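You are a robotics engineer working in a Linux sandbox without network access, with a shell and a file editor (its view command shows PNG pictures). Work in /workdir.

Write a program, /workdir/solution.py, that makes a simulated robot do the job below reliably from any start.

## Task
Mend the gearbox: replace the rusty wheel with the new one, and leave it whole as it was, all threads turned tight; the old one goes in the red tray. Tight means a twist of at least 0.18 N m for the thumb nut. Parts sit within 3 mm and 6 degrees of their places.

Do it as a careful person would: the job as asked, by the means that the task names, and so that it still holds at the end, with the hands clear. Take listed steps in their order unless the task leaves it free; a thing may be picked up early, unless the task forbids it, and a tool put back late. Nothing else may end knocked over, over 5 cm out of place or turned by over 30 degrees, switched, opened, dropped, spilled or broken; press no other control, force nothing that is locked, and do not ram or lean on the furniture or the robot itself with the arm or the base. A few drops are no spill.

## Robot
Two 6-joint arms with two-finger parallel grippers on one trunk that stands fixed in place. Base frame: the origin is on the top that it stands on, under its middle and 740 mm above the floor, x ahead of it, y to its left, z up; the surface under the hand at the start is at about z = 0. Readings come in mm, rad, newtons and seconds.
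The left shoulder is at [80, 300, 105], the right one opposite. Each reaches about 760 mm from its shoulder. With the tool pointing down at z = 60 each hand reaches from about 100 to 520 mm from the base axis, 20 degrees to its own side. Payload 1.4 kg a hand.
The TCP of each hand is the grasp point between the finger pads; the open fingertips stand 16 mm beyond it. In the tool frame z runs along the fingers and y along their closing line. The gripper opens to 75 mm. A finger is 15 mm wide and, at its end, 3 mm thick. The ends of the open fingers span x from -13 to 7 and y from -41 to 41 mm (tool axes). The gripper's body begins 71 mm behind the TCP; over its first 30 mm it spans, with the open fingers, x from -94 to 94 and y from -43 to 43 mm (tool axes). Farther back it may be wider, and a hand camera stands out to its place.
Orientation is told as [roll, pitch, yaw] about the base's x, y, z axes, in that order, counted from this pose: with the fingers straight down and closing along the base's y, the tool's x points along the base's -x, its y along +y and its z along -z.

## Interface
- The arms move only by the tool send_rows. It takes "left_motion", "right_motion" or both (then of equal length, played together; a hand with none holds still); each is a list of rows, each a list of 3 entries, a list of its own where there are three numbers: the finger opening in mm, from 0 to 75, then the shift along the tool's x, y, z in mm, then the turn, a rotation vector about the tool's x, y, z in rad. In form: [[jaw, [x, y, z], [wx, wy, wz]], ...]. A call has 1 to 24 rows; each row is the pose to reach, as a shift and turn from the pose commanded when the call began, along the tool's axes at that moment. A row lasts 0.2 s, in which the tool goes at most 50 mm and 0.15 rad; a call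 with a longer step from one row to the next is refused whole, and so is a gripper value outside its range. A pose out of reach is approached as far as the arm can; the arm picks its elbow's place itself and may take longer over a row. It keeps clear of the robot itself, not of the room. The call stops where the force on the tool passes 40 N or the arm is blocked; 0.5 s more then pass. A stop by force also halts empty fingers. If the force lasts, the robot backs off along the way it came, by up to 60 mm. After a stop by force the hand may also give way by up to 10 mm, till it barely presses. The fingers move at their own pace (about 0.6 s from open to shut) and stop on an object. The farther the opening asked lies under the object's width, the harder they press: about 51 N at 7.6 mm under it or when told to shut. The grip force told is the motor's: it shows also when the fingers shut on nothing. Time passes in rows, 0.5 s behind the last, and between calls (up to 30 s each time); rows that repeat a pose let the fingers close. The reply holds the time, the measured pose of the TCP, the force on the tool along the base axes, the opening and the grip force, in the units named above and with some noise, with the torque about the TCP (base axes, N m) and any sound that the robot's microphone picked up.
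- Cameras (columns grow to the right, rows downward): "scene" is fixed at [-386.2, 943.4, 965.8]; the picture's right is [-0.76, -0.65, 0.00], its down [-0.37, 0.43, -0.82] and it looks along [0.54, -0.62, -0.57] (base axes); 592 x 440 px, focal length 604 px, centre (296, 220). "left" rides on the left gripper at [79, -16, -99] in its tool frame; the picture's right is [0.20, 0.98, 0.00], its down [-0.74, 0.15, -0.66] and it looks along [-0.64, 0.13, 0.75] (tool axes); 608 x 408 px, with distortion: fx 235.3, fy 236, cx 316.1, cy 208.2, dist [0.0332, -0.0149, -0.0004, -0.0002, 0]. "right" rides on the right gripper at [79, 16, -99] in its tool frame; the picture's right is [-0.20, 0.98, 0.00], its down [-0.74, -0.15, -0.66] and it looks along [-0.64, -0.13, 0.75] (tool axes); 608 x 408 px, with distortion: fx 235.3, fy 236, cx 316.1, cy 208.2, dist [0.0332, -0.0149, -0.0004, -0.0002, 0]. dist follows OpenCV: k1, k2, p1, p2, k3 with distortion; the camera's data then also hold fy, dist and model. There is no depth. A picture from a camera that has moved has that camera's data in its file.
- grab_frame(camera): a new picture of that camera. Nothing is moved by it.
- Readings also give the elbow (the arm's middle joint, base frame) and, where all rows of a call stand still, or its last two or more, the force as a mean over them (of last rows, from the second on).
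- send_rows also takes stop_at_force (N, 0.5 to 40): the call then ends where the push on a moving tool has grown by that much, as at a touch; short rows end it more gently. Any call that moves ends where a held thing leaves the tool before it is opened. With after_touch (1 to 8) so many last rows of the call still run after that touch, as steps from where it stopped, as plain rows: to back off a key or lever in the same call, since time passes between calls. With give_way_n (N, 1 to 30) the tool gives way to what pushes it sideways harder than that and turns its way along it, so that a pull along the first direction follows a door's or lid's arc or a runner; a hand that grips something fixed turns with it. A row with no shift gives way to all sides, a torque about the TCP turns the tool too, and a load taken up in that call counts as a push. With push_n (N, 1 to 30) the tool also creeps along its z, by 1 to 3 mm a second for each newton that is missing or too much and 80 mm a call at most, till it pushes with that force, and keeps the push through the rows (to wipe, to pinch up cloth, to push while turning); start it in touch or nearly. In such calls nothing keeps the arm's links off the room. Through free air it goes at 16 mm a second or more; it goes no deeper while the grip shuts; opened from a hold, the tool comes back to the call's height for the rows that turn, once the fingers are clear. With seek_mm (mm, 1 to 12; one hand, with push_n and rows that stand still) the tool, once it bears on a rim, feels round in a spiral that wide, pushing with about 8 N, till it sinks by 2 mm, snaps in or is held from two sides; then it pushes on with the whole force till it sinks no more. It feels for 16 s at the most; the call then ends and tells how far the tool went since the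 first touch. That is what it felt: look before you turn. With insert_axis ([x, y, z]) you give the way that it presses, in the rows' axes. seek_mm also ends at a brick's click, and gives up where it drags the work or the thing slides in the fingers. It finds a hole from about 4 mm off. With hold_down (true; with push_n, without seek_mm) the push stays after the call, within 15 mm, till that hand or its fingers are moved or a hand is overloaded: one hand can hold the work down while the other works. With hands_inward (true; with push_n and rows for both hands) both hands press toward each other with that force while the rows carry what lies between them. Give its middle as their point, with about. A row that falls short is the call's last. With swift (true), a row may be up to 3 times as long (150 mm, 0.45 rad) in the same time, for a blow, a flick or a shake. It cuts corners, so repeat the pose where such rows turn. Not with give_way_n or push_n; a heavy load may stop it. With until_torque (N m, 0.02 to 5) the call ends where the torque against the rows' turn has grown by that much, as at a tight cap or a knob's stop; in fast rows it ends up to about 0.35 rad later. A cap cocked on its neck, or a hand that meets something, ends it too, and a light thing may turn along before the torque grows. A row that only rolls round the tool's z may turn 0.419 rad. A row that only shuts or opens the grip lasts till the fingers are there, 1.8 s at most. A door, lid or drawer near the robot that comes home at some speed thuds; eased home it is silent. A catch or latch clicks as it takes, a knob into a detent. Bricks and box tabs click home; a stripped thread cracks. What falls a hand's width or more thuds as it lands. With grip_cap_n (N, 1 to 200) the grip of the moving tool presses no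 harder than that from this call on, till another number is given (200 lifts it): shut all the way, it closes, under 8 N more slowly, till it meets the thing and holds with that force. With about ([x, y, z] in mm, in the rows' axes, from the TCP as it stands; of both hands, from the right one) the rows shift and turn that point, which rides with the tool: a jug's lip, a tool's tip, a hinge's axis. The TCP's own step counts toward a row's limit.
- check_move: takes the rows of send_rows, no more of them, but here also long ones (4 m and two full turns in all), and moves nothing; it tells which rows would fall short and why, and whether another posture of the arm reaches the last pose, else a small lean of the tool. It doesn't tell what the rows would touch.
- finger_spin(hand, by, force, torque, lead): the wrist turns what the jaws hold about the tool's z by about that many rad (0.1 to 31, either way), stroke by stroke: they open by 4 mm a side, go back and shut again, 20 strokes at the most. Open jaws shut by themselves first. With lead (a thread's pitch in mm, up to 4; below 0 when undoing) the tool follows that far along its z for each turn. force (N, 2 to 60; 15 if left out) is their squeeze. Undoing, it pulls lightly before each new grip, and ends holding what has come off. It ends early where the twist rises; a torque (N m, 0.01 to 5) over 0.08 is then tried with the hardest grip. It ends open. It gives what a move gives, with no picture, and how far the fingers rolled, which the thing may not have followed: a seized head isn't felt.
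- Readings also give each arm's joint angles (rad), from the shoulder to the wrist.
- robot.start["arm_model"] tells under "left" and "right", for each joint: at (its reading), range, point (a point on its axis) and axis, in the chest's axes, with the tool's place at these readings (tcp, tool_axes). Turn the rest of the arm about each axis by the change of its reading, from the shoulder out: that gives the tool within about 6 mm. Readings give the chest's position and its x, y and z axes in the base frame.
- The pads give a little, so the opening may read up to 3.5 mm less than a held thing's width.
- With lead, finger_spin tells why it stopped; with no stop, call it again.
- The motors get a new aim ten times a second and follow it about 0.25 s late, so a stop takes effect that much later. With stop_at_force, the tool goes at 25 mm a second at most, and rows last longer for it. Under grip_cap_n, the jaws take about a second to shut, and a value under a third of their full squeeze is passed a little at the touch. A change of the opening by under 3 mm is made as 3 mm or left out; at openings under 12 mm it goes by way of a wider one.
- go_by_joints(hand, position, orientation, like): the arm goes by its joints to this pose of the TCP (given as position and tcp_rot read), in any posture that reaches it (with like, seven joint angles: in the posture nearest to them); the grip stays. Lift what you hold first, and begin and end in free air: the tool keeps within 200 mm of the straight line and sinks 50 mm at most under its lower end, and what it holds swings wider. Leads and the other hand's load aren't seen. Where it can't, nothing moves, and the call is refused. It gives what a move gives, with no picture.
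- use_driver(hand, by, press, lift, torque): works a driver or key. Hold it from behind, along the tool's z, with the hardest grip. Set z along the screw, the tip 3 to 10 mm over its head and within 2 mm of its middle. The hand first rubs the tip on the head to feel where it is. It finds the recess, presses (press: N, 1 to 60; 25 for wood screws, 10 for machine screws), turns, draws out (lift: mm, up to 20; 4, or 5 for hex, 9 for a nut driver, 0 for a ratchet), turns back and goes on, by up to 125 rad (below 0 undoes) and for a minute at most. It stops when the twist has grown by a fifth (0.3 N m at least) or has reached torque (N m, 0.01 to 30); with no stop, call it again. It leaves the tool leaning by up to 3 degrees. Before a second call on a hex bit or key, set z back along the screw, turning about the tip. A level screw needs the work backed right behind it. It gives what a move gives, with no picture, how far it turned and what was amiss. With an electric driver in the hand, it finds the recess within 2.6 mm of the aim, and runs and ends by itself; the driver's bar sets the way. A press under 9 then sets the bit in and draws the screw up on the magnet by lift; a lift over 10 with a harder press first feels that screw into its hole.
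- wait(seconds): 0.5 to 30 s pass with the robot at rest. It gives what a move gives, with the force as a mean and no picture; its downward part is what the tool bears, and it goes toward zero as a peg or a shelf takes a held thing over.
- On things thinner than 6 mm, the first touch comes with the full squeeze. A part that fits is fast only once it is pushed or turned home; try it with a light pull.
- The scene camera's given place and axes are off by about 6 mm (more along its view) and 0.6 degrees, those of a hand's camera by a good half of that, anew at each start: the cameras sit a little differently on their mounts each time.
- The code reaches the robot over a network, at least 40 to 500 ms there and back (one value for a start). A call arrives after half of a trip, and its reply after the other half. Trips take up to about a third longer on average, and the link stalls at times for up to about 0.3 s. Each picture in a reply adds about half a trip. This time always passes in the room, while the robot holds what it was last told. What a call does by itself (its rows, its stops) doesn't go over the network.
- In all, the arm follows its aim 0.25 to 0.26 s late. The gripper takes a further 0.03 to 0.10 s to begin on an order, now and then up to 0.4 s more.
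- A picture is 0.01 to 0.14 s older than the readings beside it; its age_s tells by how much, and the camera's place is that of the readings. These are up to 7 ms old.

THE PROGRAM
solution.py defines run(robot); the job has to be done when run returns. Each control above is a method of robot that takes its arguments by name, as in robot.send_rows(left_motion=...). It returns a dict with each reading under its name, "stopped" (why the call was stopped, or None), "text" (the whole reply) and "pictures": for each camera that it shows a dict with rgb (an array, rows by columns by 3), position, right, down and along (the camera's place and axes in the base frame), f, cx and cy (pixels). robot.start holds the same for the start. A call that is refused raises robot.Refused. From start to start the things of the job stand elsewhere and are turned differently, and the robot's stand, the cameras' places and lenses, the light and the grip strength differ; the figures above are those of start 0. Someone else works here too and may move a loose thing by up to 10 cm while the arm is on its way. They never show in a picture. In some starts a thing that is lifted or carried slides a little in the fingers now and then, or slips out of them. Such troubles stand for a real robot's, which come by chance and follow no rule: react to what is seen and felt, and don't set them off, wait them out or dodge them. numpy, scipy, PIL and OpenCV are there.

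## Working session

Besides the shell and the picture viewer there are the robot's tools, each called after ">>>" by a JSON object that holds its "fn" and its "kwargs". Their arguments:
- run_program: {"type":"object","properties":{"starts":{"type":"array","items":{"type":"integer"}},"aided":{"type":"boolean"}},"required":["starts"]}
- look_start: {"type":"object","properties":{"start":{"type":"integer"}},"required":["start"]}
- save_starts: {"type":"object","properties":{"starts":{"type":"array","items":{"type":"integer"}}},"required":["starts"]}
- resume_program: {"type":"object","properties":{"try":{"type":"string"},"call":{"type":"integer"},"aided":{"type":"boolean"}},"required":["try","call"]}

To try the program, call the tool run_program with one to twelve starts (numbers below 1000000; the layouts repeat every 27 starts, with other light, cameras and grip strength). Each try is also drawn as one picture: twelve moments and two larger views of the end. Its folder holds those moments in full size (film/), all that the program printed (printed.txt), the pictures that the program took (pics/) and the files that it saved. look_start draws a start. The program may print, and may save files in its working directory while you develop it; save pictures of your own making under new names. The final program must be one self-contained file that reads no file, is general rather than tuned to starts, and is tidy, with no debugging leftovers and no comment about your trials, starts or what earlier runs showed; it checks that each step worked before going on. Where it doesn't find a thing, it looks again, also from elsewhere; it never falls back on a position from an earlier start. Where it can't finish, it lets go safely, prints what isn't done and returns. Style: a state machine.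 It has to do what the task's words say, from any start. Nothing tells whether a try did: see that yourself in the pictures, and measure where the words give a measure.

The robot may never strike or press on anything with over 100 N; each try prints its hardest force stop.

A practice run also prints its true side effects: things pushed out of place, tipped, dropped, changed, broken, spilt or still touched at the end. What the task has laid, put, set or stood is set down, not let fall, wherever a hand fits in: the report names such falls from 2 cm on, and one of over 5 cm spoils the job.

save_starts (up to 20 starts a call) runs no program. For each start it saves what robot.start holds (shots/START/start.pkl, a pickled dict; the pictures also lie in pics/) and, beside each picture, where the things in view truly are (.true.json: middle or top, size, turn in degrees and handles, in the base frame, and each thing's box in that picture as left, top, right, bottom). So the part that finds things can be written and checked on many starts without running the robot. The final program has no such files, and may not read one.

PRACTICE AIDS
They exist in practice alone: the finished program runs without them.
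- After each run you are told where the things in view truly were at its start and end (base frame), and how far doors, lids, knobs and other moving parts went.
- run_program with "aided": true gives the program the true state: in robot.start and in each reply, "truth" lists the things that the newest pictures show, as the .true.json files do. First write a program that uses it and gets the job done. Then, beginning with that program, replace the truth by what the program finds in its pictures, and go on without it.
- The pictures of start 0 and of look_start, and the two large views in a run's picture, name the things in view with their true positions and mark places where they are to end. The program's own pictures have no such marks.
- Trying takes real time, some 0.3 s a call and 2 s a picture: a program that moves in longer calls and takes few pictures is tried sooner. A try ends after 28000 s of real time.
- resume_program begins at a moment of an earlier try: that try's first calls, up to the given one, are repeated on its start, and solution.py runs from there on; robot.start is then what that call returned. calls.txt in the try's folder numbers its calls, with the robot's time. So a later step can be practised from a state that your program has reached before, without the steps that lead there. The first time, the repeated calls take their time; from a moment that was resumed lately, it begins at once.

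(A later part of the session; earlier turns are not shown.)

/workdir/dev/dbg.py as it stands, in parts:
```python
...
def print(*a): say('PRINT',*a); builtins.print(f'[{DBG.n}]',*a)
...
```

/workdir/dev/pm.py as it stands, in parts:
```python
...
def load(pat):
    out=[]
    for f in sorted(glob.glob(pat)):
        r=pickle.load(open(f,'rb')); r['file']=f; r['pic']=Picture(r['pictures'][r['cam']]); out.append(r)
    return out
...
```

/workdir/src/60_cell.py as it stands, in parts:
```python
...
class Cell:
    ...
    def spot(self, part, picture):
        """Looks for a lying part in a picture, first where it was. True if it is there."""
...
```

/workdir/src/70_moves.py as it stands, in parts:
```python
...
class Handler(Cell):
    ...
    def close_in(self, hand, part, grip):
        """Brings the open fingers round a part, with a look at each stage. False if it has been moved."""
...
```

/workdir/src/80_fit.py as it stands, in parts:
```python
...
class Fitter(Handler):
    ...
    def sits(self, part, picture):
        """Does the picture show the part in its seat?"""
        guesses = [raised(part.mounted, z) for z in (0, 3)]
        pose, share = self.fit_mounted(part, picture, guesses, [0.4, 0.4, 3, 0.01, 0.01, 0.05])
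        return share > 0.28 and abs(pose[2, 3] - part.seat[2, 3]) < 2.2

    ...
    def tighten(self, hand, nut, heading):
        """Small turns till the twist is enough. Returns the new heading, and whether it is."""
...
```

```bash
cd /workdir && cp -r src /tmp/src_023 && mkdir -p bak && cp -r src bak/src_023 && cat > dev/rep.py <<'E'
import sys,glob,re,pickle
for d in sorted(glob.glob(f'/workdir/runs/{sys.argv[1]}_*'),key=lambda d:int(d.split('start')[-1])):
    L=open(d+'/log.txt').read()
    tight=re.findall(r'< tighten.*True\).*Mz=([-\d.]+)',L); snap=re.findall(r'heard: ([a-z, ]+)',L)
    sinks=re.findall(r'< sink (\w+)[^=]*= (\w+)',L); wig=[]; n=0
    for l in L.split('\n'):
        if '< wiggle' in l: n+=1
        m=re.search(r'< sink (\w+)[^=]*= (\w+)',l)
        if m: wig.append(m[1][:2]+str(n)+('' if m[2]=='True' else 'X')); n=0
    tilt=None
    for f in sorted(glob.glob(d+'/look_*.pkl'))[::-1][:3]:
        t=[x for x in pickle.load(open(f,'rb')).get('truth') or [] if 'crank' in x['name']]
        if t: tilt=t[0]['tilt']; break
    print(d.split('/')[-1],'Mz',tight,snap,'tilt',tilt,' '.join(wig),'sitsF',L.count('sits')-len(re.findall(r'< sits.*True',L)),'spotF',len(re.findall(r'< spot.*False',L)),'closeF',len(re.findall(r'< close_in.*= False',L)),'parks',L.count('> park'),'trouble',L.count('Trouble'),'other',set(re.sub(r'[\d.]+','N',x)[:50] for x in re.findall(r'!! (.*)',L) if 'heard' not in x and 'torque grew' not in x) or '')
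E
python3 dev/rep.py 023; grep -n -B14 -A8 "slipped" runs/023_start68/log.txt | cut -c1-220
```

```text
023_start67 Mz ['0.32', '0.51'] ['pop', 'snap'] tilt 0 ne0 co0 th0 th0 cr0 sitsF 0 spotF 1 closeF 0 parks 4 trouble 0 other 
023_start68 Mz [] ['pop'] tilt 11  sitsF 0 spotF 129 closeF 0 parks 4 trouble 5 other {'send_rows: stopped in row N (right hand): the held'}
023_start73 Mz ['0.5', '0.48'] ['pop', 'snap'] tilt 0 ne0 co0 th0 th0 cr0 sitsF 1 spotF 2 closeF 0 parks 4 trouble 0 other 
023_start75 Mz ['0.48', '0.48'] ['pop', 'snap'] tilt 0 ne0 co0 th0 th0 cr0 sitsF 0 spotF 5 closeF 0 parks 4 trouble 0 other 
023_start83 Mz ['0.52', '0.47'] ['pop', 'snap'] tilt 0 ne0 co0 th0 th0 cr0 sitsF 0 spotF 23 closeF 0 parks 4 trouble 0 other 
023_start84 Mz ['0.49', '0.48'] ['pop', 'snap'] tilt 0 ne0 co0 th0 th0 cr0 sitsF 2 spotF 3 closeF 0 parks 4 trouble 0 other 
023_start87 Mz ['0.48', '0.55'] ['pop', 'snap'] tilt 0 ne0 co0 th0 th0 cr0 sitsF 2 spotF 4 closeF 0 parks 4 trouble 0 other 
023_start88 Mz ['0.5', '0.47'] ['pop', 'snap'] tilt 0 ne0 co3X co0 th0 th0 cr0 sitsF 1 spotF 3 closeF 0 parks 4 trouble 0 other 
023_start89 Mz ['0.52', '0.67'] ['pop', 'snap'] tilt 0 ne0 co0 th3X th0 th0 cr0 sitsF 2 spotF 3 closeF 0 parks 4 trouble 0 other 
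023_start91 Mz ['0.58', '0.55'] ['pop', 'snap'] tilt 0 ne0 co3X co0 th0 th0 cr0 sitsF 1 spotF 0 closeF 0 parks 4 trouble 0 other 
177-[212 495s]  > pick cover .
178-[212 495s]   > locate cover
179-[212 495s]   < choose_grip cover . (0.00, 0.19, -0.19, 0.38, 0.55) = (right, <-21.3,-25.9,23.5 y90.0 t0.0>) 
180-[213 499s]   < travel right <270.1,28.7,110.5 y-2.7 t0.0> 31.50 = None r p=[271.9  27.3 112.6] hd=-0.05 tilt=0.01 lead=[-2.   1.2 -2.1] F=[1.9, 3.3, 1.8] Mz=0.01 jaw=31.8
181-[214 499s]   < find_box . = (<295.1,6.3,1.5 y-92.7 t0.2>, 0.59) 
182-[216 501s]   < find_box . = (<294.2,6.8,-0.2 y-92.5 t0.1>, 0.57) 
183-[221 505s]   < find_box . = (<294.7,6.0,-0.6 y-92.8 t0.3>, 0.54) 
184-[221 505s]   < close_in right cover <-21.3,-25.9,23.5 y90.0 t0.0> = True r p=[269.4  28.1  66.1] hd=-0.04 tilt=0.01 lead=[0.9 2.7 1.8] F=[-0.9, -1.7, -0.3] Mz=0.02 jaw=31.8
185-[222 506s]   < squeeze right cover = None r p=[269.6  28.4  66.2] hd=-0.04 tilt=0.01 lead=[0.8 2.4 1.7] F=[-0.2, -0.3, 0.5] Mz=-0.01 jaw=16.8
186-[223 506s]   < fit_held cover . = 0.53 grip at [-0.   -0.36 -0.09] axis [0. 0.] yaw -89.9
187-[225 510s]   < draw_up cover 66 = True r p=[271.5  30.2  93.7] hd=-0.04 tilt=0.01 lead=[-0.9  0.4  3.4] F=[-1.8, -0.9, -2.1] Mz=0.02 jaw=16.8 under=70.4
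188-[225 510s]  > park cover
189-[225 510s]   < parking_spot cover right <-21.7,-25.9,23.4 y89.9 t0.2> right = (0.78, <300.0,-375.0,0.0 y-90.0 t0.0>) 
190-[226 513s]   !! send_rows: stopped in row 9 (right hand): the held thing left the tool; the commanded pose is now the measured one
191:[226 513s] PRINT Trouble with 'take off the cover': the cover has slipped out.
192-[227 514s] > cover_off
193-[227 514s]  > locate cover
194-[229 518s]   < travel right <248.3,-160.3,150.0 y34.6 t8.6> 75.00 = None r p=[ 249.5 -158.4  148.7] hd=0.60 tilt=0.15 lead=[-1.1 -2.   1.4] F=[0.6, 0.4, 0.2] Mz=-0.02 jaw=74.5
195-[230 518s]   < spot cover . = False <302.1,-133.4,71.0 y-80.6 t0.2> merit 0.30
196-[231 524s]   < travel right <283.9,-190.7,150.0 y80.4 t8.6> 75.00 = None r p=[ 283.4 -190.2  149.5] hd=1.40 tilt=0.15 lead=[ 0.5 -0.6  0.4] F=[-0.4, 0.2, -0.2] Mz=-0.03 jaw=74.5
197-[232 524s]   < spot cover . = False <302.1,-133.4,71.0 y-80.6 t0.2> merit 0.37
198-[233 529s]   < travel right <248.3,-160.3,150.0 y34.6 t8.6> 75.00 = None r p=[ 248.7 -159.6  149.7] hd=0.60 tilt=0.15 lead=[-0.5 -0.7  0.3] F=[0.4, 0.0, 0.0] Mz=0.0 jaw=74.5
199-[234 529s]   < spot cover . = False <302.1,-133.4,71.0 y-80.6 t0.2> merit 0.28
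```

```bash
cd /workdir && wc src/*.py && cat src/10_geom.py src/20_shape.py src/30_parts.py
```

```text
  111   334  2434 src/10_geom.py
  107   663  4863 src/20_shape.py
   72   385  3034 src/30_parts.py
  244  1547 12580 src/40_vision.py
  311  1736 14800 src/50_arm.py
  253  1483 12329 src/60_cell.py
  329  1866 16061 src/70_moves.py
  171   877  7548 src/80_fit.py
  184   618  6745 src/90_job.py
 1782  9509 80394 total
"""Swap the rusty wheel of the gearbox for the new one.

Lengths are mm, angles rad, poses 4x4 matrices. The gearbox's frame lies on the table midway
between its two studs, x along them, y toward its handle. Every part has a frame of its own
at the middle of its underside.
"""
from collections import Counter
from contextlib import suppress
from enum import Enum
from functools import cached_property, lru_cache

import cv2
import numpy as np
from scipy.spatial.transform import Rotation

# ---------------------------------------------------------------- geometry

UP = np.array([0.0, 0.0, 1.0])
DOWN = np.diag([-1.0, 1.0, -1.0])


def rodrigues(w):
    return cv2.Rodrigues(np.asarray(w, float))[0]


def rotvec(R):
    return Rotation.from_matrix(R).as_rotvec()


def rot_z(angle):
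    return rodrigues(UP * angle)


def frame(R=np.eye(3), p=(0, 0, 0)):
    T = np.eye(4)
    T[:3, :3], T[:3, 3] = R, p
    return T


def flat(x, y, z=0.0, yaw=0.0):
    return frame(rot_z(yaw), (x, y, z))


def inverse(T):
    return frame(T[:3, :3].T, -T[:3, :3].T @ T[:3, 3])


def apply(T, points):
    return np.asarray(points, float) @ T[:3, :3].T + T[:3, 3]


def shifted(T, shift):
    return frame(T[:3, :3], T[:3, 3] + shift)


def raised(T, height):
    return shifted(T, UP * height)


def turned(T, w, about):
    R = rodrigues(w)
    return frame(R, about - R @ about) @ T


def gap(A, B):
    """Shift and turn, along the outer axes, that take pose A to pose B."""
    return np.r_[B[:3, 3] - A[:3, 3], rotvec(B[:3, :3] @ A[:3, :3].T)]


def nudged(T, step):
    return frame(rodrigues(step[3:]) @ T[:3, :3], T[:3, 3] + step[:3])


def norm(v):
    return np.linalg.norm(v, axis=-1)


def unit(v):
    return v / np.maximum(norm(v), 1e-9)[..., None]


def wrap(angle, period=2 * np.pi):
    return (angle + period / 2) % period - period / 2


def yaw_of(T):
    return np.arctan2(T[1, 0] - T[0, 1], T[0, 0] + T[1, 1])


def pointing(p, heading, lean=0.0):
    """A tool's pose: fingers down, camera on the side opposite the heading, fingertips leant toward it."""
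    return frame(rot_z(heading) @ rodrigues([0, -lean, 0]) @ DOWN, p)


def heading_of(tool):
    return yaw_of(tool[:3, :3] @ DOWN)


def tilt_of(T):
    return np.arccos(min(abs(T[2, 2]), 1))


def lattice(*axes):
    return np.stack(np.meshgrid(*axes, indexing="ij"), -1).reshape(-1, len(axes))


def proper(R):
    u, _, vt = np.linalg.svd(R)
    return u @ vt


# ---------------------------------------------------------------- shapes

def circle(radius, centre=(0, 0), n=24, phase=0.0):
    a = np.arange(n) * 2 * np.pi / n + phase
    return np.c_[centre[0] + radius * np.cos(a), centre[1] + radius * np.sin(a)]


def rect(x0, x1, y0, y1):
    return np.array([[x0, y0], [x1, y0], [x1, y1], [x0, y1]], float)


def rounded(corners, radius, n=4):
    corners, out = np.asarray(corners, float), []
    for a, b, c in zip(np.roll(corners, 1, 0), corners, np.roll(corners, -1, 0)):
        first = np.arctan2(*(b - a)[::-1])
        bend = (np.arctan2(*(c - b)[::-1]) - first) % (2 * np.pi)
        half = first + bend / 2
        middle = b + radius / np.cos(bend / 2) * np.array([-np.sin(half), np.cos(half)])
        out += [middle + radius * np.array([np.sin(t), -np.cos(t)])
                for t in first + bend * np.linspace(0, 1, n)]
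    return np.array(out)


class Shape:
    """Points along a thing's edges, and the convex solids that it is made of."""

    def __init__(self):
        self.rows, self.solids, self.hulls = [], [], []

    @cached_property
    def table(self):
        """One row a point: place, tangent, the normals of both faces, is it a crease, weight."""
        return np.array(self.rows).reshape(-1, 14)

    @cached_property
    def skin(self):
        """Points all over the edges of the solids."""
        pairs = [pair for a, b in self.hulls
                 for pair in (*zip(a, b), *zip(a, np.roll(a, 1, 0)), *zip(b, np.roll(b, 1, 0)))]
        points = np.vstack([np.linspace(a, b, 2 + int(norm(b - a) / 7)) for a, b in pairs])
        return points[np.unique((points / 4).round(), axis=0, return_index=True)[1]]

    @cached_property
    def probes(self):
        """Points inside the shape, and points a little way outside it."""
        grid = lattice(*[np.arange(low - 11, high + 11, 3.0) for low, high in zip(self.skin.min(0), self.skin.max(0))])
        grid = np.random.default_rng(0).permutation(grid[grid[:, 2] > 0])
        depth = self.distance(grid)
        around = grid[(depth > 5) & (depth < 10)][:900]
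        return grid[depth < -0.9][:70], around[norm(around[:, None] - self.skin).min(1) > 5]

    def edge(self, a, b, face1, face2, weight, step, crease=False):
        if weight > 0:
            n = max(1, int(norm(b - a) / step + 0.513))
            rest = np.r_[unit(b - a), face1, face2, crease or face1 @ face2 < 0.8, weight]
            self.rows += [np.r_[a + t * (b - a), rest] for t in (np.arange(n) + 0.5) / n]

    def loft(self, rings, weights=None, sides=1.0, step=3.0):
        """Adds the solid between convex outlines, given with their heights from below."""
        V = [np.c_[outline, np.full(len(outline), float(z))] for outline, z in rings]
        n = len(V[0])
        self.hulls += zip(V, V[1:])
        walls = [unit(np.cross(np.roll(a, -1, 0) - a, b - a)) for a, b in zip(V, V[1:])]
        for a, b, f in zip(V, V[1:], walls):
            self.solids.append((np.vstack([f, UP, -UP]), np.r_[(f * a).sum(1), b[0, 2], -a[0, 2]]))
            for i in range(n):
                self.edge(a[i], b[i], f[i - 1], f[i], sides, min(step, 3.0))
        faces = [np.tile(-UP, (n, 1))] + walls + [np.tile(UP, (n, 1))]
        for k, a in enumerate(V):
            for i in range(n):
                self.edge(a[i], a[(i + 1) % n], faces[k][i], faces[k + 1][i],
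                          1.0 if weights is None else weights[k], step)
        return self

    def prism(self, outline, z0, z1, foot=1.0, top=1.0, **options):
        return self.loft([(outline, z0), (outline, z1)], (foot, top), **options)

    def block(self, outline, z0, z1):
        return self.prism(outline, z0, z1, foot=0, top=0, sides=0)

    def mark(self, outline, z, weight=1.0, step=3.0, face=UP):
        V = np.c_[outline, np.full(len(outline), float(z))]
        for a, b in zip(V, np.roll(V, -1, 0)):
            self.edge(a, b, face, face, weight, step, True)
        return self

    def facing(self, eye):
        t = self.table
        view = unit(eye - t[:, :3])
        f1, f2 = (view * t[:, 6:9]).sum(1), (view * t[:, 9:12]).sum(1)
        return (f1 * f2 < 0) | ((t[:, 12] > 0) & (np.minimum(f1, f2) > 0))

    def hides(self, points, eye, grow):
        hidden = np.zeros(len(points), bool)
        for A, b in self.solids:
            d0, d1 = points @ A.T - b - grow, A @ eye - b - grow
            t = d0 / np.where(d0 == d1, 1e-9, d0 - d1)
            enter = np.where((d0 > 0) & (d1 <= 0), t, 0).max(1)
            leave = np.where((d0 <= 0) & (d1 > 0), t, 1).min(1)
            hidden |= (leave > enter) & ~((d0 > 0) & (d1 > 0)).any(1)
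        return hidden

    def distance(self, points):
        """At most the distance of each point from the shape; below zero inside it."""
        return np.min([(points @ A.T - b).max(-1) for A, b in self.solids], 0)


# ---------------------------------------------------------------- the gearbox and its parts

STUDS, AXLE, SHAFT, KNOB = (-74.0, 74.0), -21.25, 21.25, (-21.3, -25.9)
TOOTH = np.pi / 6
THREAD = 1.25


def housing_shape():
    s = Shape()
    s.prism(rect(-119.5, 119.5, -74.4, 74.4), 0, 10.6, foot=0.5, step=4)
    s.mark(rect(-55.3, 55.3, -65.3, -46.9), 10.6, step=4)
    s.prism(rounded(rect(-89.8, 89.8, -33.8, 33.8), 13), 10.6, 27.2, foot=0.3, step=4)
    s.prism(rect(-12.7, 12.7, 33.8, 149.8), 18, 23.3, foot=0, step=4)
    s.prism(rect(-33.1, 33.1, 49.1, 66.8), 23.3, 27.6, foot=0)
    for x in (-25.1, 25.1):
        s.prism(circle(5.6, (x, 58), 12), 27.6, 31.1, foot=0)
    for x in STUDS:
        s.prism(circle(9.25, (x, 0), 16), 27.2, 41.6, foot=0.3, top=0.5, sides=0.5)
        s.loft([(circle(r, (x, 0), 12), z) for r, z in ((4, 41.6), (4, 57), (3.05, 58))], (0, 0, 1))
    return s.prism(circle(3.8, (AXLE, 0), 12), 27.2, 43, foot=0, top=0.5, sides=0.5)


def toothed_shape():
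    s = Shape().block(circle(17.2, n=12, phase=TOOTH / 2), 0, 11.1)
    flank = np.array([(17.2, -2.8), (21.3, -2.1), (23.7, -0.8), (23.7, 0.8), (21.3, 2.1), (17.2, 2.8)])
    teeth = [flank @ rot_z(k * TOOTH)[:2, :2].T for k in range(12)]
    s.mark(np.vstack(teeth), 11.1, step=2.5)
    s.hulls.append(tuple(np.c_[circle(23.7), np.full(24, z)] for z in (0, 11.1)))
    return s


def wheel_shape():
    return toothed_shape().loft([(circle(r, n=16), z) for r, z in ((10.4, 11.1), (10.2, 32), (8.8, 34))], (0, 0.5, 0.5))


def brass_shape():
    s = toothed_shape().prism(circle(10.8, n=16), 11.1, 19.4, foot=0, top=0.5, sides=0.5)
    return s.prism(circle(5, n=12), 19.4, 35.5, foot=0, top=0.5, sides=0.5)


def cover_shape():
    s = Shape()
    outline = [(-90.1, -15.3), (-35.3, -38.2), (-7.3, -38.2), (90.1, -16.5), (90.1, 21.7), (-90.1, 21.7)]
    s.prism(rounded(outline, 7.3, 3), 0, 4.1, foot=0.5, step=4)
    for x, radius in ((STUDS[0], 4.45), (STUDS[1], 4.45), (AXLE, 11.1), (SHAFT, 11.1)):
        s.mark(circle(radius, (x, 0), 16), 4.1)
    s.prism(circle(8.8, KNOB, 16), 4.1, 19.5)
    return s.prism(circle(4.3, KNOB, 12), 19.5, 22, foot=0)


def nut_shape():
    return Shape().block(circle(8, n=12), 0, 5.6).prism(circle(14.6), 5.6, 17).mark(circle(4.2, n=12), 17)


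def crank_shape():
    s = Shape().loft([(circle(r), z) for r, z in ((13.05, 0), (13.05, 24), (11.1, 26.2))], (1, 0.7, 0.5))
    s.prism(rect(-7.1, 7.1, 11, 103), 17, 23.2, foot=0, step=4, sides=0)
    knob = ((7, 29), (14.65, 36.7), (14.65, 48.5), (10.65, 52.7))
    return s.loft([(circle(r, (0, 97.2), 16), z) for r, z in knob], (0, 0.5, 0.5, 1))


def tray_shape():
    s = Shape().mark(rounded(rect(-67.2, 67.2, -52.5, 52.5), 10), 31.5, step=6)
    for x0, x1, y0, y1 in ((-67, 67, -52, -48), (-67, 67, 48, 52), (-67, -63, -52, 52), (63, 67, -52, 52)):
        s.block(rect(x0, x1, y0, y1), 0, 31)
    return s.block(rect(-64, 64, -49, 49), 0, 4)


def pole_shape():
    return Shape().block(circle(55, n=12), 0, 90).block(circle(30, n=12), 90, 400)
```

```bash
cd /workdir && cat src/40_vision.py src/50_arm.py
```

```text
# ---------------------------------------------------------------- pictures

HUES = {   # ranges of warmth and greenness
    "wood": ((0.14, 0.6), (-0.025, 0.11)),
    "grey": ((-0.25, 0.14), (-0.07, 0.07)),
    "rust": ((0.45, 1.1), (-0.16, -0.015)),
    "red": ((0.45, 9), (-9, -0.16)),
}


class Picture:
    """A picture, its lens, and the pose of its camera."""

    def __init__(self, data):
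        rgb = np.asarray(data["rgb"])
        self.height, self.width = rgb.shape[:2]
        self.focal = np.array([data["f"], data.get("fy", data["f"])], float)
        self.centre = np.array([data["cx"], data["cy"]]) - 0.5
        self.lens = np.array(data.get("dist", np.zeros(5)), float)
        self.image = cv2.GaussianBlur(rgb.astype(np.float32), (0, 0), 0.6)
        axes = np.array([data["right"], data["down"], data["along"]], float).T
        self.camera = frame(proper(axes), data["position"])
        self.free_rows = self.height
        self.own = []

    @cached_property
    def tint(self):
        """Warmth and greenness against the grey of the gripper, and brightness against the whole picture."""
        light = np.log(cv2.GaussianBlur(self.image, (0, 0), 0.8) + 6)
        red, green, blue = light.transpose(2, 0, 1)
        warm, lush, bright = red - blue, green - (red + blue) / 2, light.mean(-1)
        gripper = np.s_[330:, 200:420]
        return warm - np.median(warm[gripper]), lush - np.median(lush[gripper]), bright - np.median(bright[:self.free_rows])

    def hue(self, *names):
        """For each pixel, from 0 to 1, how well it has one of these colours."""
        def within(value, low, high, soft):
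            return np.clip(0.5 + np.minimum(value - low, high - value) / soft, 0, 1)
        warm, lush, _ = self.tint
        return np.max([within(warm, *HUES[n][0], 0.08) * within(lush, *HUES[n][1], 0.03) for n in names], 0)

    def covered(self, things):
        """The pixels that the hand, or one of these (shape, pose) pairs, may cover."""
        mask = np.zeros((self.height, self.width), np.uint8)
        mask[self.free_rows:] = 1
        for shape, pose in [*self.own, *things]:
            for rings in shape.hulls:
                local = apply(inverse(self.camera) @ pose, np.vstack(rings))
                if local[:, 2].min() > 10:
                    cv2.fillConvexPoly(mask, cv2.convexHull(self.pixels(local).clip(-3000, 3000).astype(np.int32)), 1)
        return cv2.dilate(mask, np.ones((7, 7), np.uint8)).astype(np.float32)

    def pixels(self, points):
        """Pixels of points given in the camera's frame."""
        x = points[..., :2] / np.maximum(points[..., 2:], 1.0)
        r = np.minimum((x * x).sum(-1, keepdims=True), 3.0)
        k1, k2, p1, p2 = self.lens[:4]
        bent = x * (1 + k1 * r + k2 * r * r) + 2 * x[..., :1] * x[..., 1:] * [p1, p2] + (r + 2 * x * x) * [p2, p1]
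        return bent * self.focal + self.centre

    def project(self, points):
        return self.pixels(apply(inverse(self.camera), points))

    def on_level(self, uv, z):
        """Where the rays of these pixels meet the level z; far off if they don't."""
        uv = np.asarray(uv, float)
        ray = 100 * np.concatenate([(uv - self.centre) / self.focal, np.ones(uv.shape[:-1] + (1,))], -1)
        for _ in range(4):
            ray[..., :2] += (uv - self.pixels(ray)) / self.focal * 100
        ray = ray @ self.camera[:3, :3].T
        return self.camera[:3, 3] + ray * (z - self.camera[2, 3]) / np.minimum(ray[..., 2:], -1.0)

    def holds(self, uv, margin=3):
        return ((uv > margin).all(-1) & (uv[..., 0] < self.width - 1 - margin)
                & (uv[..., 1] < self.free_rows - 1 - margin))

    def sample(self, uv, image=None):
        uv = uv.astype(np.float32)
        return cv2.remap(self.image if image is None else image, uv[..., 0], uv[..., 1],
                         cv2.INTER_LINEAR, borderMode=cv2.BORDER_REPLICATE)

    def outline(self, points, tangents):
        """Pixels of edge points in the camera's frame, and the edges' normals in the picture."""
        uv = self.pixels(points)
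        t = unit(self.pixels(points + 0.1 * tangents) - uv)
        return uv, np.stack([t[..., 1], -t[..., 0]], -1)

    def edges(self, uv, normal, reach, keep=3):
        """Offsets along the normals and strengths of the best few edges near each pixel."""
        steps = np.arange(-reach - 1, reach + 1.01, 0.5)
        line = uv[:, None] + steps[:, None] * normal[:, None]
        along = (normal[:, ::-1] * [-1, 1])[:, None]
        profile = sum(self.sample(line + k * along) for k in (-1, 0, 1)) / 3
        slope = np.sqrt(((profile[:, 2:] - profile[:, :-2]) ** 2).mean(-1)) * self.holds(line[:, 1:-1], 0)
        a, b, c = slope[:, :-2], slope[:, 1:-1], slope[:, 2:]
        peak = np.where((b > a) & (b >= c), b, 0)
        place = steps[2:-2] + np.clip(0.25 * (c - a) / np.maximum(2 * b - a - c, 1e-6), -0.5, 0.5)
        best = np.argsort(-peak, 1)[:, :keep]
        return np.take_along_axis(place, best, 1), np.take_along_axis(peak, best, 1)

    def sees(self, points, others=()):
        """Which points of the base frame are in the picture and behind none of the (shape, pose) pairs."""
        local = apply(inverse(self.camera), points)
        seen = self.holds(self.pixels(local)) & (local[:, 2] > 20)
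        for shape, pose in [*self.own, *others]:
            back = inverse(pose)
            seen[seen] = ~shape.hides(apply(back, points[seen]), apply(back, self.camera[:3, 3]), 0.3)
        return seen

    def visible(self, shape, pose, others=()):
        """The rows of a shape's table that show in the picture."""
        eye = apply(inverse(pose), self.camera[:3, 3])
        rows = shape.table[shape.facing(eye)]
        rows = rows[self.sees(apply(pose, rows[:, :3]), others)]
        return rows[~shape.hides(rows[:, :3], eye, -0.3)]


FINE = ((4, 2.0), (3, 1.1), (2, 0.7))
WIDE = ((9, 4.5), (6, 3.0)) + FINE


def nearest_edges(places, strengths, guess, width):
    weight = strengths / (strengths + 6) * (strengths > 2) * np.exp(-0.5 * ((places - guess[:, None]) / width) ** 2)
    best = weight.argmax(1)[:, None]
    return np.take_along_axis(places, best, 1)[:, 0], np.take_along_axis(weight, best, 1)[:, 0]


def align(picture, rows_at, pose, slack, stages=FINE, prior=None):
    """Moves a pose till the edges that rows_at(pose) lists lie on the picture's edges.

    slack says how far the pose may stray from the prior (shift and turn in the prior's own axes).
    Returns the pose and the share of the edges that were found.
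    """
    prior = pose if prior is None else prior
    stiff = np.diag(1 / np.array(slack, float) ** 2)
    to_camera, share = inverse(picture.camera), 0.0
    axes = to_camera[:3, :3] @ prior[:3, :3]
    for reach, width in stages:
        rows = rows_at(pose)
        if len(rows) < 12:
            return pose, 0.0
        seen = to_camera @ pose
        uv, normal = picture.outline(apply(seen, rows[:, :3]), rows[:, 3:6] @ seen[:3, :3].T)
        places, strengths = picture.edges(uv, normal, reach)
        for _ in range(5):
            seen = to_camera @ pose
            points = apply(seen, rows[:, :3])
            now = picture.pixels(points)
            off = ((now - uv) * normal).sum(1)
            place, weight = nearest_edges(places, strengths, off, width)
            weight = weight * rows[:, 13]
            pull = np.stack([((picture.pixels(points + 0.01 * e) - now) * normal).sum(1) * 100 for e in np.eye(3)], 1)
            J = np.c_[pull @ axes, np.cross(points - seen[:3, 3], pull) @ axes]
            strayed = (gap(prior, pose).reshape(2, 3) @ prior[:3, :3]).ravel()
            step = np.linalg.solve(J.T @ (J * weight[:, None]) + stiff,
                                   J.T @ (weight * (place - off)) - stiff @ strayed)
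            pose = nudged(pose, (step.reshape(2, 3) @ prior[:3, :3].T).ravel())
        share = weight.sum() / rows[:, 13].sum()
    return pose, share


def scatter(score, pose, spread, seed, count=1200, rounds=7):
    """Cross-entropy search about a pose for the best score(rotations, places)."""
    random, spread = np.random.default_rng(seed), np.array(spread, float)
    mean, cov = np.zeros(6), np.diag(spread ** 2)
    for _ in range(rounds):
        X = random.multivariate_normal(mean, cov, count)
        value = score(pose[:3, :3] @ Rotation.from_rotvec(X[:, 3:]).as_matrix(), apply(pose, X[:, :3]))
        best = X[np.argsort(0.002 * ((X / spread) ** 2).sum(1) - value)[:count // 25]]
        mean, cov = best.mean(0), 0.85 * np.cov(best.T) + 0.15 * cov
    return pose @ frame(rodrigues(mean[3:]), mean[:3])


def plate_probes():
    """Points of the gearbox's frame, and weights: above zero where its blue plate shows, below zero round that."""
    x, y = (lattice(np.arange(-11, 12), np.arange(-8, 9)) * 12.0 @ rot_z(0.03)[:2, :2]).T
    block, label = (abs(x) < 90) & (abs(y) < 34), (abs(x) < 55) & (abs(y + 56) < 9)
    blue = (abs(x) < 120) & (abs(y) < 75) & ~block & ~label & ~((abs(x) < 34) & (y > 0))
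    return np.c_[x, y, np.where(block, 27, 10)], np.where(blue, 1 / blue.sum(), -1 / (~blue).sum())


def plate_guesses(picture, carried):
    """Rough poses of the gearbox, from the blue of its plate."""
    blue = np.where(picture.covered(carried), 0.35, np.clip((-0.12 - picture.tint[0]) / 0.2, 0, 1))
    blue, (probes, weights) = cv2.GaussianBlur(blue.astype(np.float32), (0, 0), 2.5), plate_probes()

    def score(R, p):
        uv = picture.project(np.einsum("...ij,pj->...pi", R, probes) + p[:, None])
        return np.where(picture.holds(uv), picture.sample(uv, blue), 0.35) @ weights

    spots, yaws = lattice(np.arange(120, 460, 20), np.arange(-320, 280, 20), [0]), np.arange(36) * np.pi / 18
    scores = np.array([score(rot_z(yaw), spots) for yaw in yaws])
    for seed in range(6):
        k, spot = np.unravel_index(scores.argmax(), scores.shape)
        scores[np.ix_(abs(wrap(yaws - yaws[k])) < 0.3, norm(spots - spots[spot]) < 30)] = -1
        yield scatter(score, flat(*spots[spot], yaws[k]), [16, 16, 12, 0.07, 0.07, 0.1], seed, 900, 9)


class Finder:
    """Looks in a picture for a shape of some colours, past the things that are known to be there."""

    def __init__(self, picture, shape, hues, known):
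        self.picture, self.shape = picture, shape
        self.unseen = picture.covered(known)
        self.hue = cv2.GaussianBlur(picture.hue(*hues), (0, 0), 1.2)

    def scorer(self, near):
        """Tells for poses near this one by how much more the colours fill the outline than what is round it."""
        inside, around = self.shape.probes
        eye = apply(inverse(near), self.picture.camera[:3, 3])
        around = around[~self.shape.hides(around + 2 * (around - eye), eye, 3)][:50]

        def score(R, p):
            shares = []
            for probes, blank in ((inside, 0.6), (around, 0.25)):
                uv = self.picture.project(np.einsum("...ij,pj->...pi", R, probes) + p[:, None])
                seen = self.picture.holds(uv) * (1 - self.picture.sample(uv, self.unseen))
                shares.append((seen * self.picture.sample(uv, self.hue) + (1 - seen) * blank).mean(1))
            return shares[0] - 0.8 * shares[1]
        return score

    def score(self, pose):
        return self.scorer(pose)(pose[:3, :3], pose[None, :3, 3])[0]

    def guesses(self, spots, stances, count=7):
        """The likeliest poses, of those with one of the stances at one of a grid of spots."""
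        uv = self.picture.project(spots + 6 * UP)
        spots = spots[self.picture.holds(uv) & (self.picture.sample(uv, self.hue - self.unseen) > 0.4)]
        scores = np.zeros((len(stances), len(spots)))
        _, patch = np.unique((spots / 90).round(), axis=0, return_inverse=True)
        for members in (patch.ravel() == k for k in np.unique(patch)):
            for i, T in enumerate(stances):
                scores[i, members] = self.scorer(shifted(T, spots[members].mean(0)))(T[:3, :3], spots[members] + T[:3, 3])
        for _ in range(count):
            if scores.max(initial=0) < 0.25:
                return
            stance, spot = np.unravel_index(scores.argmax(), scores.shape)
            scores[np.ix_([norm(gap(T, stances[stance])[3:]) < 0.6 for T in stances], norm(spots - spots[spot]) < 18)] = 0
            pose = shifted(stances[stance], spots[spot])
            pose = scatter(self.scorer(pose), pose, [4, 4, 0.3, 0.004, 0.004, 0.12], 0, 300, 4)
            if self.picture.holds(self.picture.project(apply(pose, self.shape.skin))).mean() > 0.85:
                yield pose


# ---------------------------------------------------------------- arms

class Trouble(Exception):
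    """A step did not work."""


# The hand camera in the left tool's frame, and the outline that the left hand's fingers show it
# (side, then corners with the fingers shut). The right hand is their mirror image.
CAMERA = frame(proper(np.array([[0.2030, -0.7385, -0.6430], [0.9792, 0.1532, 0.1332], [0.0, -0.6567, 0.7541]])),
               (79.0, -16.35, -99.1))
FINGER_OUTLINE = (
    (-1, [(5.87, -24.71, -53.04), (6.09, -16.62, -34.23), (6.01, -7.04, -11.36), (5.74, -4.63, 2.72),
          (5.81, -2.18, 16.06), (3.74, -0.09, 18.61), (-5.07, 0.41, 16.49), (-18.12, 0.43, 1.17),
          (-54.31, -2.08, -39.07)]),
    (1, [(-42.81, 2.23, -25.54), (-18.03, 0.63, 1.99), (-5.31, 0.6, 15.91), (5.09, 0.58, 15.82),
         (6.01, 2.99, 15.7), (5.66, 5.62, 2.95), (6.0, 7.8, -11.27), (5.74, 23.5, -48.02), (4.42, 24.84, -59.47)]))
FINGER_SECTIONS = ((-70, -75, 25), (-52, -62, 25), (-11, -31, 8), (16, -6, 3.2))   # z, far x, thickness
FINGER_NEAR, FINGERTIP, OPEN = 6.2, 16.0, 75.0
GRIPPER_ROW = 292   # the gripper's body fills a hand's picture from here down


@lru_cache(None)
def finger_shape(opening):
    s = Shape()
    for side in (-1, 1):
        s.loft([(rect(far - 1, FINGER_NEAR + 0.7, *sorted([side * opening / 2, side * (opening / 2 + thick + 1)])), z + 0.7)
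                for z, far, thick in FINGER_SECTIONS], (0, 0, 0, 0), 0)
    return s


def hand_points(opening):
    return np.vstack([finger_shape(round(opening)).skin, np.c_[circle(100), np.full(24, -71)]])


class Chain:
    """An arm's kinematics."""

    def __init__(self, model, chest):
        self.used = [i for i, axis in enumerate(model["axis"]) if np.any(axis)]
        self.axes = unit(np.array(model["axis"], float)[self.used])
        self.points = np.array(model["point"], float)[self.used] + chest
        self.at, self.range = np.array(model["at"])[self.used], np.array(model["range"])[self.used]
        self.tool = frame(proper(np.array(model["tool_axes"]).T), np.array(model["tcp"]) + chest)
        self.foot = self.points[0, :2]

    def solve(self, q):
        """The tool's pose and its Jacobian."""
        R, p, axes, points = np.eye(3), np.zeros(3), [], []
        for axis, point, angle in zip(self.axes, self.points, q - self.at):
            axes.append(R @ axis)
            points.append(R @ point + p)
            R = R @ rodrigues(axis * angle)
            p = points[-1] - R @ point
        T = frame(R, p) @ self.tool
        return T, np.vstack([np.cross(axes, T[:3, 3] - np.array(points)).T, np.array(axes).T])

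    def pose(self, q):
        return self.solve(q)[0]

    def bearing(self, point):
        return np.arctan2(*(point[:2] - self.foot)[::-1])

    def joints(self, goal):
        """Joint angles for a pose, within their ranges or not; None if there are none."""
        q = np.array([self.bearing(goal[:3, 3]) * self.axes[0, 2], 0.3, 1.7, 1.1, 1.57, 0.0])
        T, J = self.solve(q)
        q[5] = gap(T, goal)[3:] @ J[3:, 5]
        scale = np.array([1, 1, 1, 200, 200, 200.0])
        for _ in range(30):
            T, J = self.solve(q)
            error, J = gap(T, goal) * scale, J * scale[:, None]
            if norm(error) < 0.01:
                return q
            step = np.linalg.solve(J.T @ J + 10 * np.eye(6), J.T @ error)
            q = q + step * min(1, 0.4 / abs(step).max())
        return None

    def room(self, q):
        """How far the joints are from the nearest end of their ranges, or from a stretched elbow."""
        return min((q - self.range[:, 0]).min(), (self.range[:, 1] - q).min(), q[2] - 0.3)


class Hand:
    """One arm. Poses in and out are true ones; the motors' angles differ from them by offsets."""

    def __init__(self, link, side):
        self.link, self.side = link, side
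        start = link.robot.start
        self.chain = Chain(link.models[side], np.array(start["chest position"]))
        self.mirror = np.diag([1.0, 1.0 if side == "left" else -1.0, 1.0])
        self.camera = frame(self.mirror @ CAMERA[:3, :3] @ np.diag([self.mirror[1, 1], 1, 1]), self.mirror @ CAMERA[:3, 3])
        self.offsets, self.calibrated, self.load = np.zeros(6), False, None
        self.aim, self.adrift, self.stopped, self.shunned = self.read_pose(), True, False, []
        self.jaw = min(self.opening, OPEN)

    def reading(self, name):
        return self.link.last[f"{self.side}_{name}"]

    @property
    def opening(self):
        return self.reading("opening")

    def read_pose(self):
        return frame(Rotation.from_euler("xyz", self.reading("tcp_rot")).as_matrix() @ DOWN, self.reading("position"))

    def read_joints(self):
        q = np.array(self.reading("joint angles"))[self.chain.used]
        T, J = self.chain.solve(q)
        return q + 0.7 * np.linalg.solve(J, gap(T, self.read_pose()))

    def pose(self):
        return self.chain.pose(self.read_joints() + self.offsets)

    def motors(self, pose):
        q = self.chain.joints(pose)
        return None if q is None else q - self.offsets

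    def room(self, pose):
        q = self.motors(pose)
        return -1.0 if q is None else self.chain.room(q)

    def radius(self, pose):
        return norm(pose[:2, 3] - self.chain.foot)

    def roll(self, pose):
        return wrap(heading_of(pose) - self.chain.bearing(pose[:3, 3]))

    def reaches(self, pose):
        """Is the pose within the joints' ranges, off the robot itself, and none that the arm has failed to get to?"""
        q = self.motors(pose)
        if q is None or self.chain.room(q) < 0.05 or any(norm(gap(pose, T) * [1, 1, 0.3, 99, 99, 99]) < 25 for T in self.shunned):
            return False
        T = self.chain.pose(q)
        lean = T[:2, 2] @ unit(T[:2, 3] - self.chain.foot)
        nearest = 174 + 105 * lean - 25 * abs(np.sin(self.roll(T))) - 0.5 * np.clip(T[2, 3] - 60, 0, 40)
        across = T[1, 3] * self.mirror[1, 1] < -150 or norm(T[:2, 3] - self.chain.foot * [1, -1]) < 230
        return nearest < self.radius(T) < 620 and norm(T[:2, 3]) > 125 and not across

    def strain(self, pose):
        """How awkward a pose is for this arm."""
        radius = self.radius(pose)
        return 0.2 * self.roll(pose) ** 2 + 3 * tilt_of(pose) + max(0, radius - 330, 220 - radius) / 100

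    def leaned(self, pose):
        """The pose, with the fingers leant outward as far as it takes to reach it."""
        outward = unit(pose[:2, 3] - self.chain.foot)
        for angle in np.arange(0, 0.8, 0.05):
            tried = turned(pose, angle * np.array([outward[1], -outward[0], 0]), pose[:3, 3])
            if self.room(tried) > 0.02:
                return tried
        raise Trouble(f"the {self.side} hand can't reach")

    def way(self, start, goal):
        """Poses from one to another, round the trunk and the arm's foot and within the turn of its wrist."""
        ends = np.array([[*T[:3, 3], self.roll(T), *rotvec(rot_z(-heading_of(T)) @ T[:3, :3] @ DOWN)] for T in (start, goal)])
        span, poses = ends[1] - ends[0], []
        for row in np.linspace(*ends, 2 + int(max(norm(span[:2]) / 25, abs(span[3]) / 0.2))):
            for centre, wide in ((np.zeros(2), 190), (self.chain.foot, 210)):
                out = row[:2] - centre
                row[:2] = centre + unit(out) * max(norm(out), min(wide, *norm(ends[:, :2] - centre)))
            poses.append(frame(rot_z(self.chain.bearing(row) + row[3]) @ rodrigues(row[4:]) @ DOWN, row[:3]))
        return poses

    def play(self, aims, jaw=None, **options):
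        """Sends the motors through these poses. Returns False if the arm stopped short."""
        jaws = np.broadcast_to(self.jaw if jaw is None else jaw, len(aims)).astype(float)
        for i in range(0, len(aims), 24):
            steps = [inverse(self.aim) @ aim for aim in aims[i:i + 24]]
            rows = [[float(j), s[:3, 3].tolist(), rotvec(s[:3, :3]).tolist()] for j, s in zip(jaws[i:], steps)]
            self.jaw = rows[-1][0]
            reply = self.link.call("send_rows", **{f"{self.side}_motion": rows}, **options)
            last = aims[i:i + 24][-1]
            self.aim = frame(proper(last[:3, :3]), last[:3, 3])
            self.stopped = bool(reply["stopped"]) or "out of reach" in reply["text"]
            if self.stopped:
                self.aim, self.adrift = self.read_pose(), True
            self.check_load()
            if self.stopped:
                return False
        return True

    def anchor(self):
        """Rows count from the motors' aim, which a stop leaves only roughly known. This sets it outright."""
        if self.adrift:
            angles = Rotation.from_matrix(self.aim[:3, :3] @ DOWN).as_euler("xyz")
            with suppress(Trouble):
                self.link.call("go_by_joints", hand=self.side, position=self.aim[:3, 3].tolist(),
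                               orientation=angles.tolist(), like=self.reading("joint angles"))
                self.adrift = False

    def check_load(self):
        part = self.load
        if part and self.opening < part.width - 5:
            part.lose(self.pose() @ part.held)
            raise Trouble(f"the {part.name} has slipped out")

    def glide(self, *aims, pace=30.0, rest=1, **options):
        """In straight lines through these poses of the motors."""
        rows = []
        for start, aim in zip([self.aim, *aims], aims):
            way = gap(start, aim)
            n = int(np.ceil(max(norm(way[:3]) / pace, norm(way[3:]) / 0.14, 1e-3)))
            rows += [nudged(start, way * i / n) for i in range(1, n + 1)]
        return self.play(rows + rows[-1:] * rest, **options)

    def aim_for(self, pose):
        q = self.motors(pose)
        if q is None:
            raise Trouble(f"the {self.side} hand can't reach")
        return self.chain.pose(np.clip(q, self.chain.range[:, 0] + 0.012, self.chain.range[:, 1] - 0.012))

    def move(self, pose, **options):
        return self.glide(self.aim_for(pose), **options)

    def shift(self, step, **options):
        """Moves by a shift from where the motors aim, and so keeps what friction and load take off."""
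        now = self.pose()
        return self.glide(nudged(self.aim, gap(self.aim_for(now), self.aim_for(shifted(now, step)))), **options)

    def settle(self, pose, within=0.6, depth=1.0, angle=0.016, tries=8):
        """Works against the joints' friction till the hand is at the pose."""
        goal, boost, before = self.aim_for(pose), 1.0, None
        for _ in range(tries):
            error = gap(self.chain.pose(self.read_joints()), goal)
            if norm(error[:2]) < within and abs(error[2]) < depth and norm(error[3:]) < angle:
                return True
            stuck = before is not None and norm(error[:3] - before) < 0.35 * norm(before)
            boost, before = min(boost * 1.5, 2.0) if stuck else 0.85, error[:3]
            step = np.r_[error[:3] * min(boost, max(1.0, 1.6 / norm(error[:3]))), 0.7 * error[3:]]
            if norm(gap(goal, nudged(self.aim, step))[:3]) > 15 or not self.glide(nudged(self.aim, step), rest=0):
                break
        return False

    def lead(self):
        """How far the motors aim above the hand, which tells how hard it pulls or pushes."""
        return self.aim[2, 3] - self.read_pose()[2, 3]

    def wiggle(self, radius, twist):
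        """Circles out and in again, with a twist to and fro."""
        t = np.linspace(0, 1, 25)[1:]
        size, phase = np.minimum(1, np.minimum(2.5 * t, 4 * (1 - t))), 2 * np.pi * 3.7 * t
        steps = np.c_[radius * np.cos(phase), radius * np.sin(phase), np.zeros((24, 3)), twist * np.sin(0.62 * phase)]
        return self.play([nudged(self.aim, step) for step in steps * size[:, None]])

    def roll_span(self, point):
        """The least and the greatest heading of the upright tool at a point."""
        ends = []
        for step in (-0.1, 0.1):
            heading = self.chain.bearing(point)
            while self.room(pointing(point, heading + step)) > 0.06 and abs(heading - self.chain.bearing(point)) < 2.8:
                heading += step
            ends.append(heading)
        return ends

    def twirl(self, point, start, end, rise=0.0, **options):
        """Rolls the upright tool about the vertical through a point, from one heading to another."""
        shares = np.linspace(0, 1, 2 + int(abs(end - start) / 0.135))
        poses = [pointing(point + UP * rise * t, start + (end - start) * t) for t in shares]
        return self.glide(*map(self.aim_for, poses), rest=0, **options)

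    def grip(self, jaw, **options):
        return self.play([self.aim] * 2, jaw, **options)

    def look(self):
        picture = Picture(self.link.call("grab_frame", camera=self.side)["pictures"][self.side])
        picture.free_rows = GRIPPER_ROW
        self.place_camera(picture)
        return picture

    def place_camera(self, picture):
        tool = self.pose()
        picture.camera, picture.own = tool @ self.camera, [(finger_shape(round(self.opening)), tool)]

    def find_camera(self):
        """Finds how the camera sits on the hand, from the outline of the open fingers."""
        picture, outline = self.look(), Shape()
        for side, corners in FINGER_OUTLINE:
            V = (np.array(corners) + [0, side * self.opening / 2, 0]) @ self.mirror
            for a, b in zip(V, V[1:]):
                outline.edge(a, b, UP, UP, 1.0, max(1.0, norm(b - a) / 10))
        picture.camera, rows = self.camera, outline.table
        points = apply(inverse(self.camera), rows[:, :3])
        _, outward = picture.outline(points, rows[:, 3:6] @ self.camera[:3, :3] * self.mirror[1, 1])
        grid = lattice(*[np.arange(-15, 15.1, 1.5)] * 3)
        uv, light = picture.pixels(points + (grid @ self.camera[:3, :3])[:, None]), picture.image.max(-1) + 10
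        contrast = np.log(picture.sample(uv + 2 * outward, light) / picture.sample(uv - 2 * outward, light))
        moved = frame(p=grid[np.clip(contrast, -0.5, 0.5).mean(1).argmax()])
        moved, share = align(picture, lambda _: rows, moved, [4, 4, 4, 0.006, 0.005, 0.005])
        if share > 0.5:
            self.camera = inverse(moved) @ self.camera
        return share > 0.5


class Link:
    """The robot and its newest readings."""

    def __init__(self, robot):
        self.robot, self.last, self.models = robot, dict(robot.start), robot.start["arm_model"]

    def call(self, name, **arguments):
        try:
            reply = getattr(self.robot, name)(**arguments)
        except self.robot.Refused as refusal:
            raise Trouble(f"{name} was refused: {refusal}") from refusal
        self.last.update(reply)
        return reply

    def heard(self, sound):
        return sound in self.last["text"].partition("heard:")[2]
```

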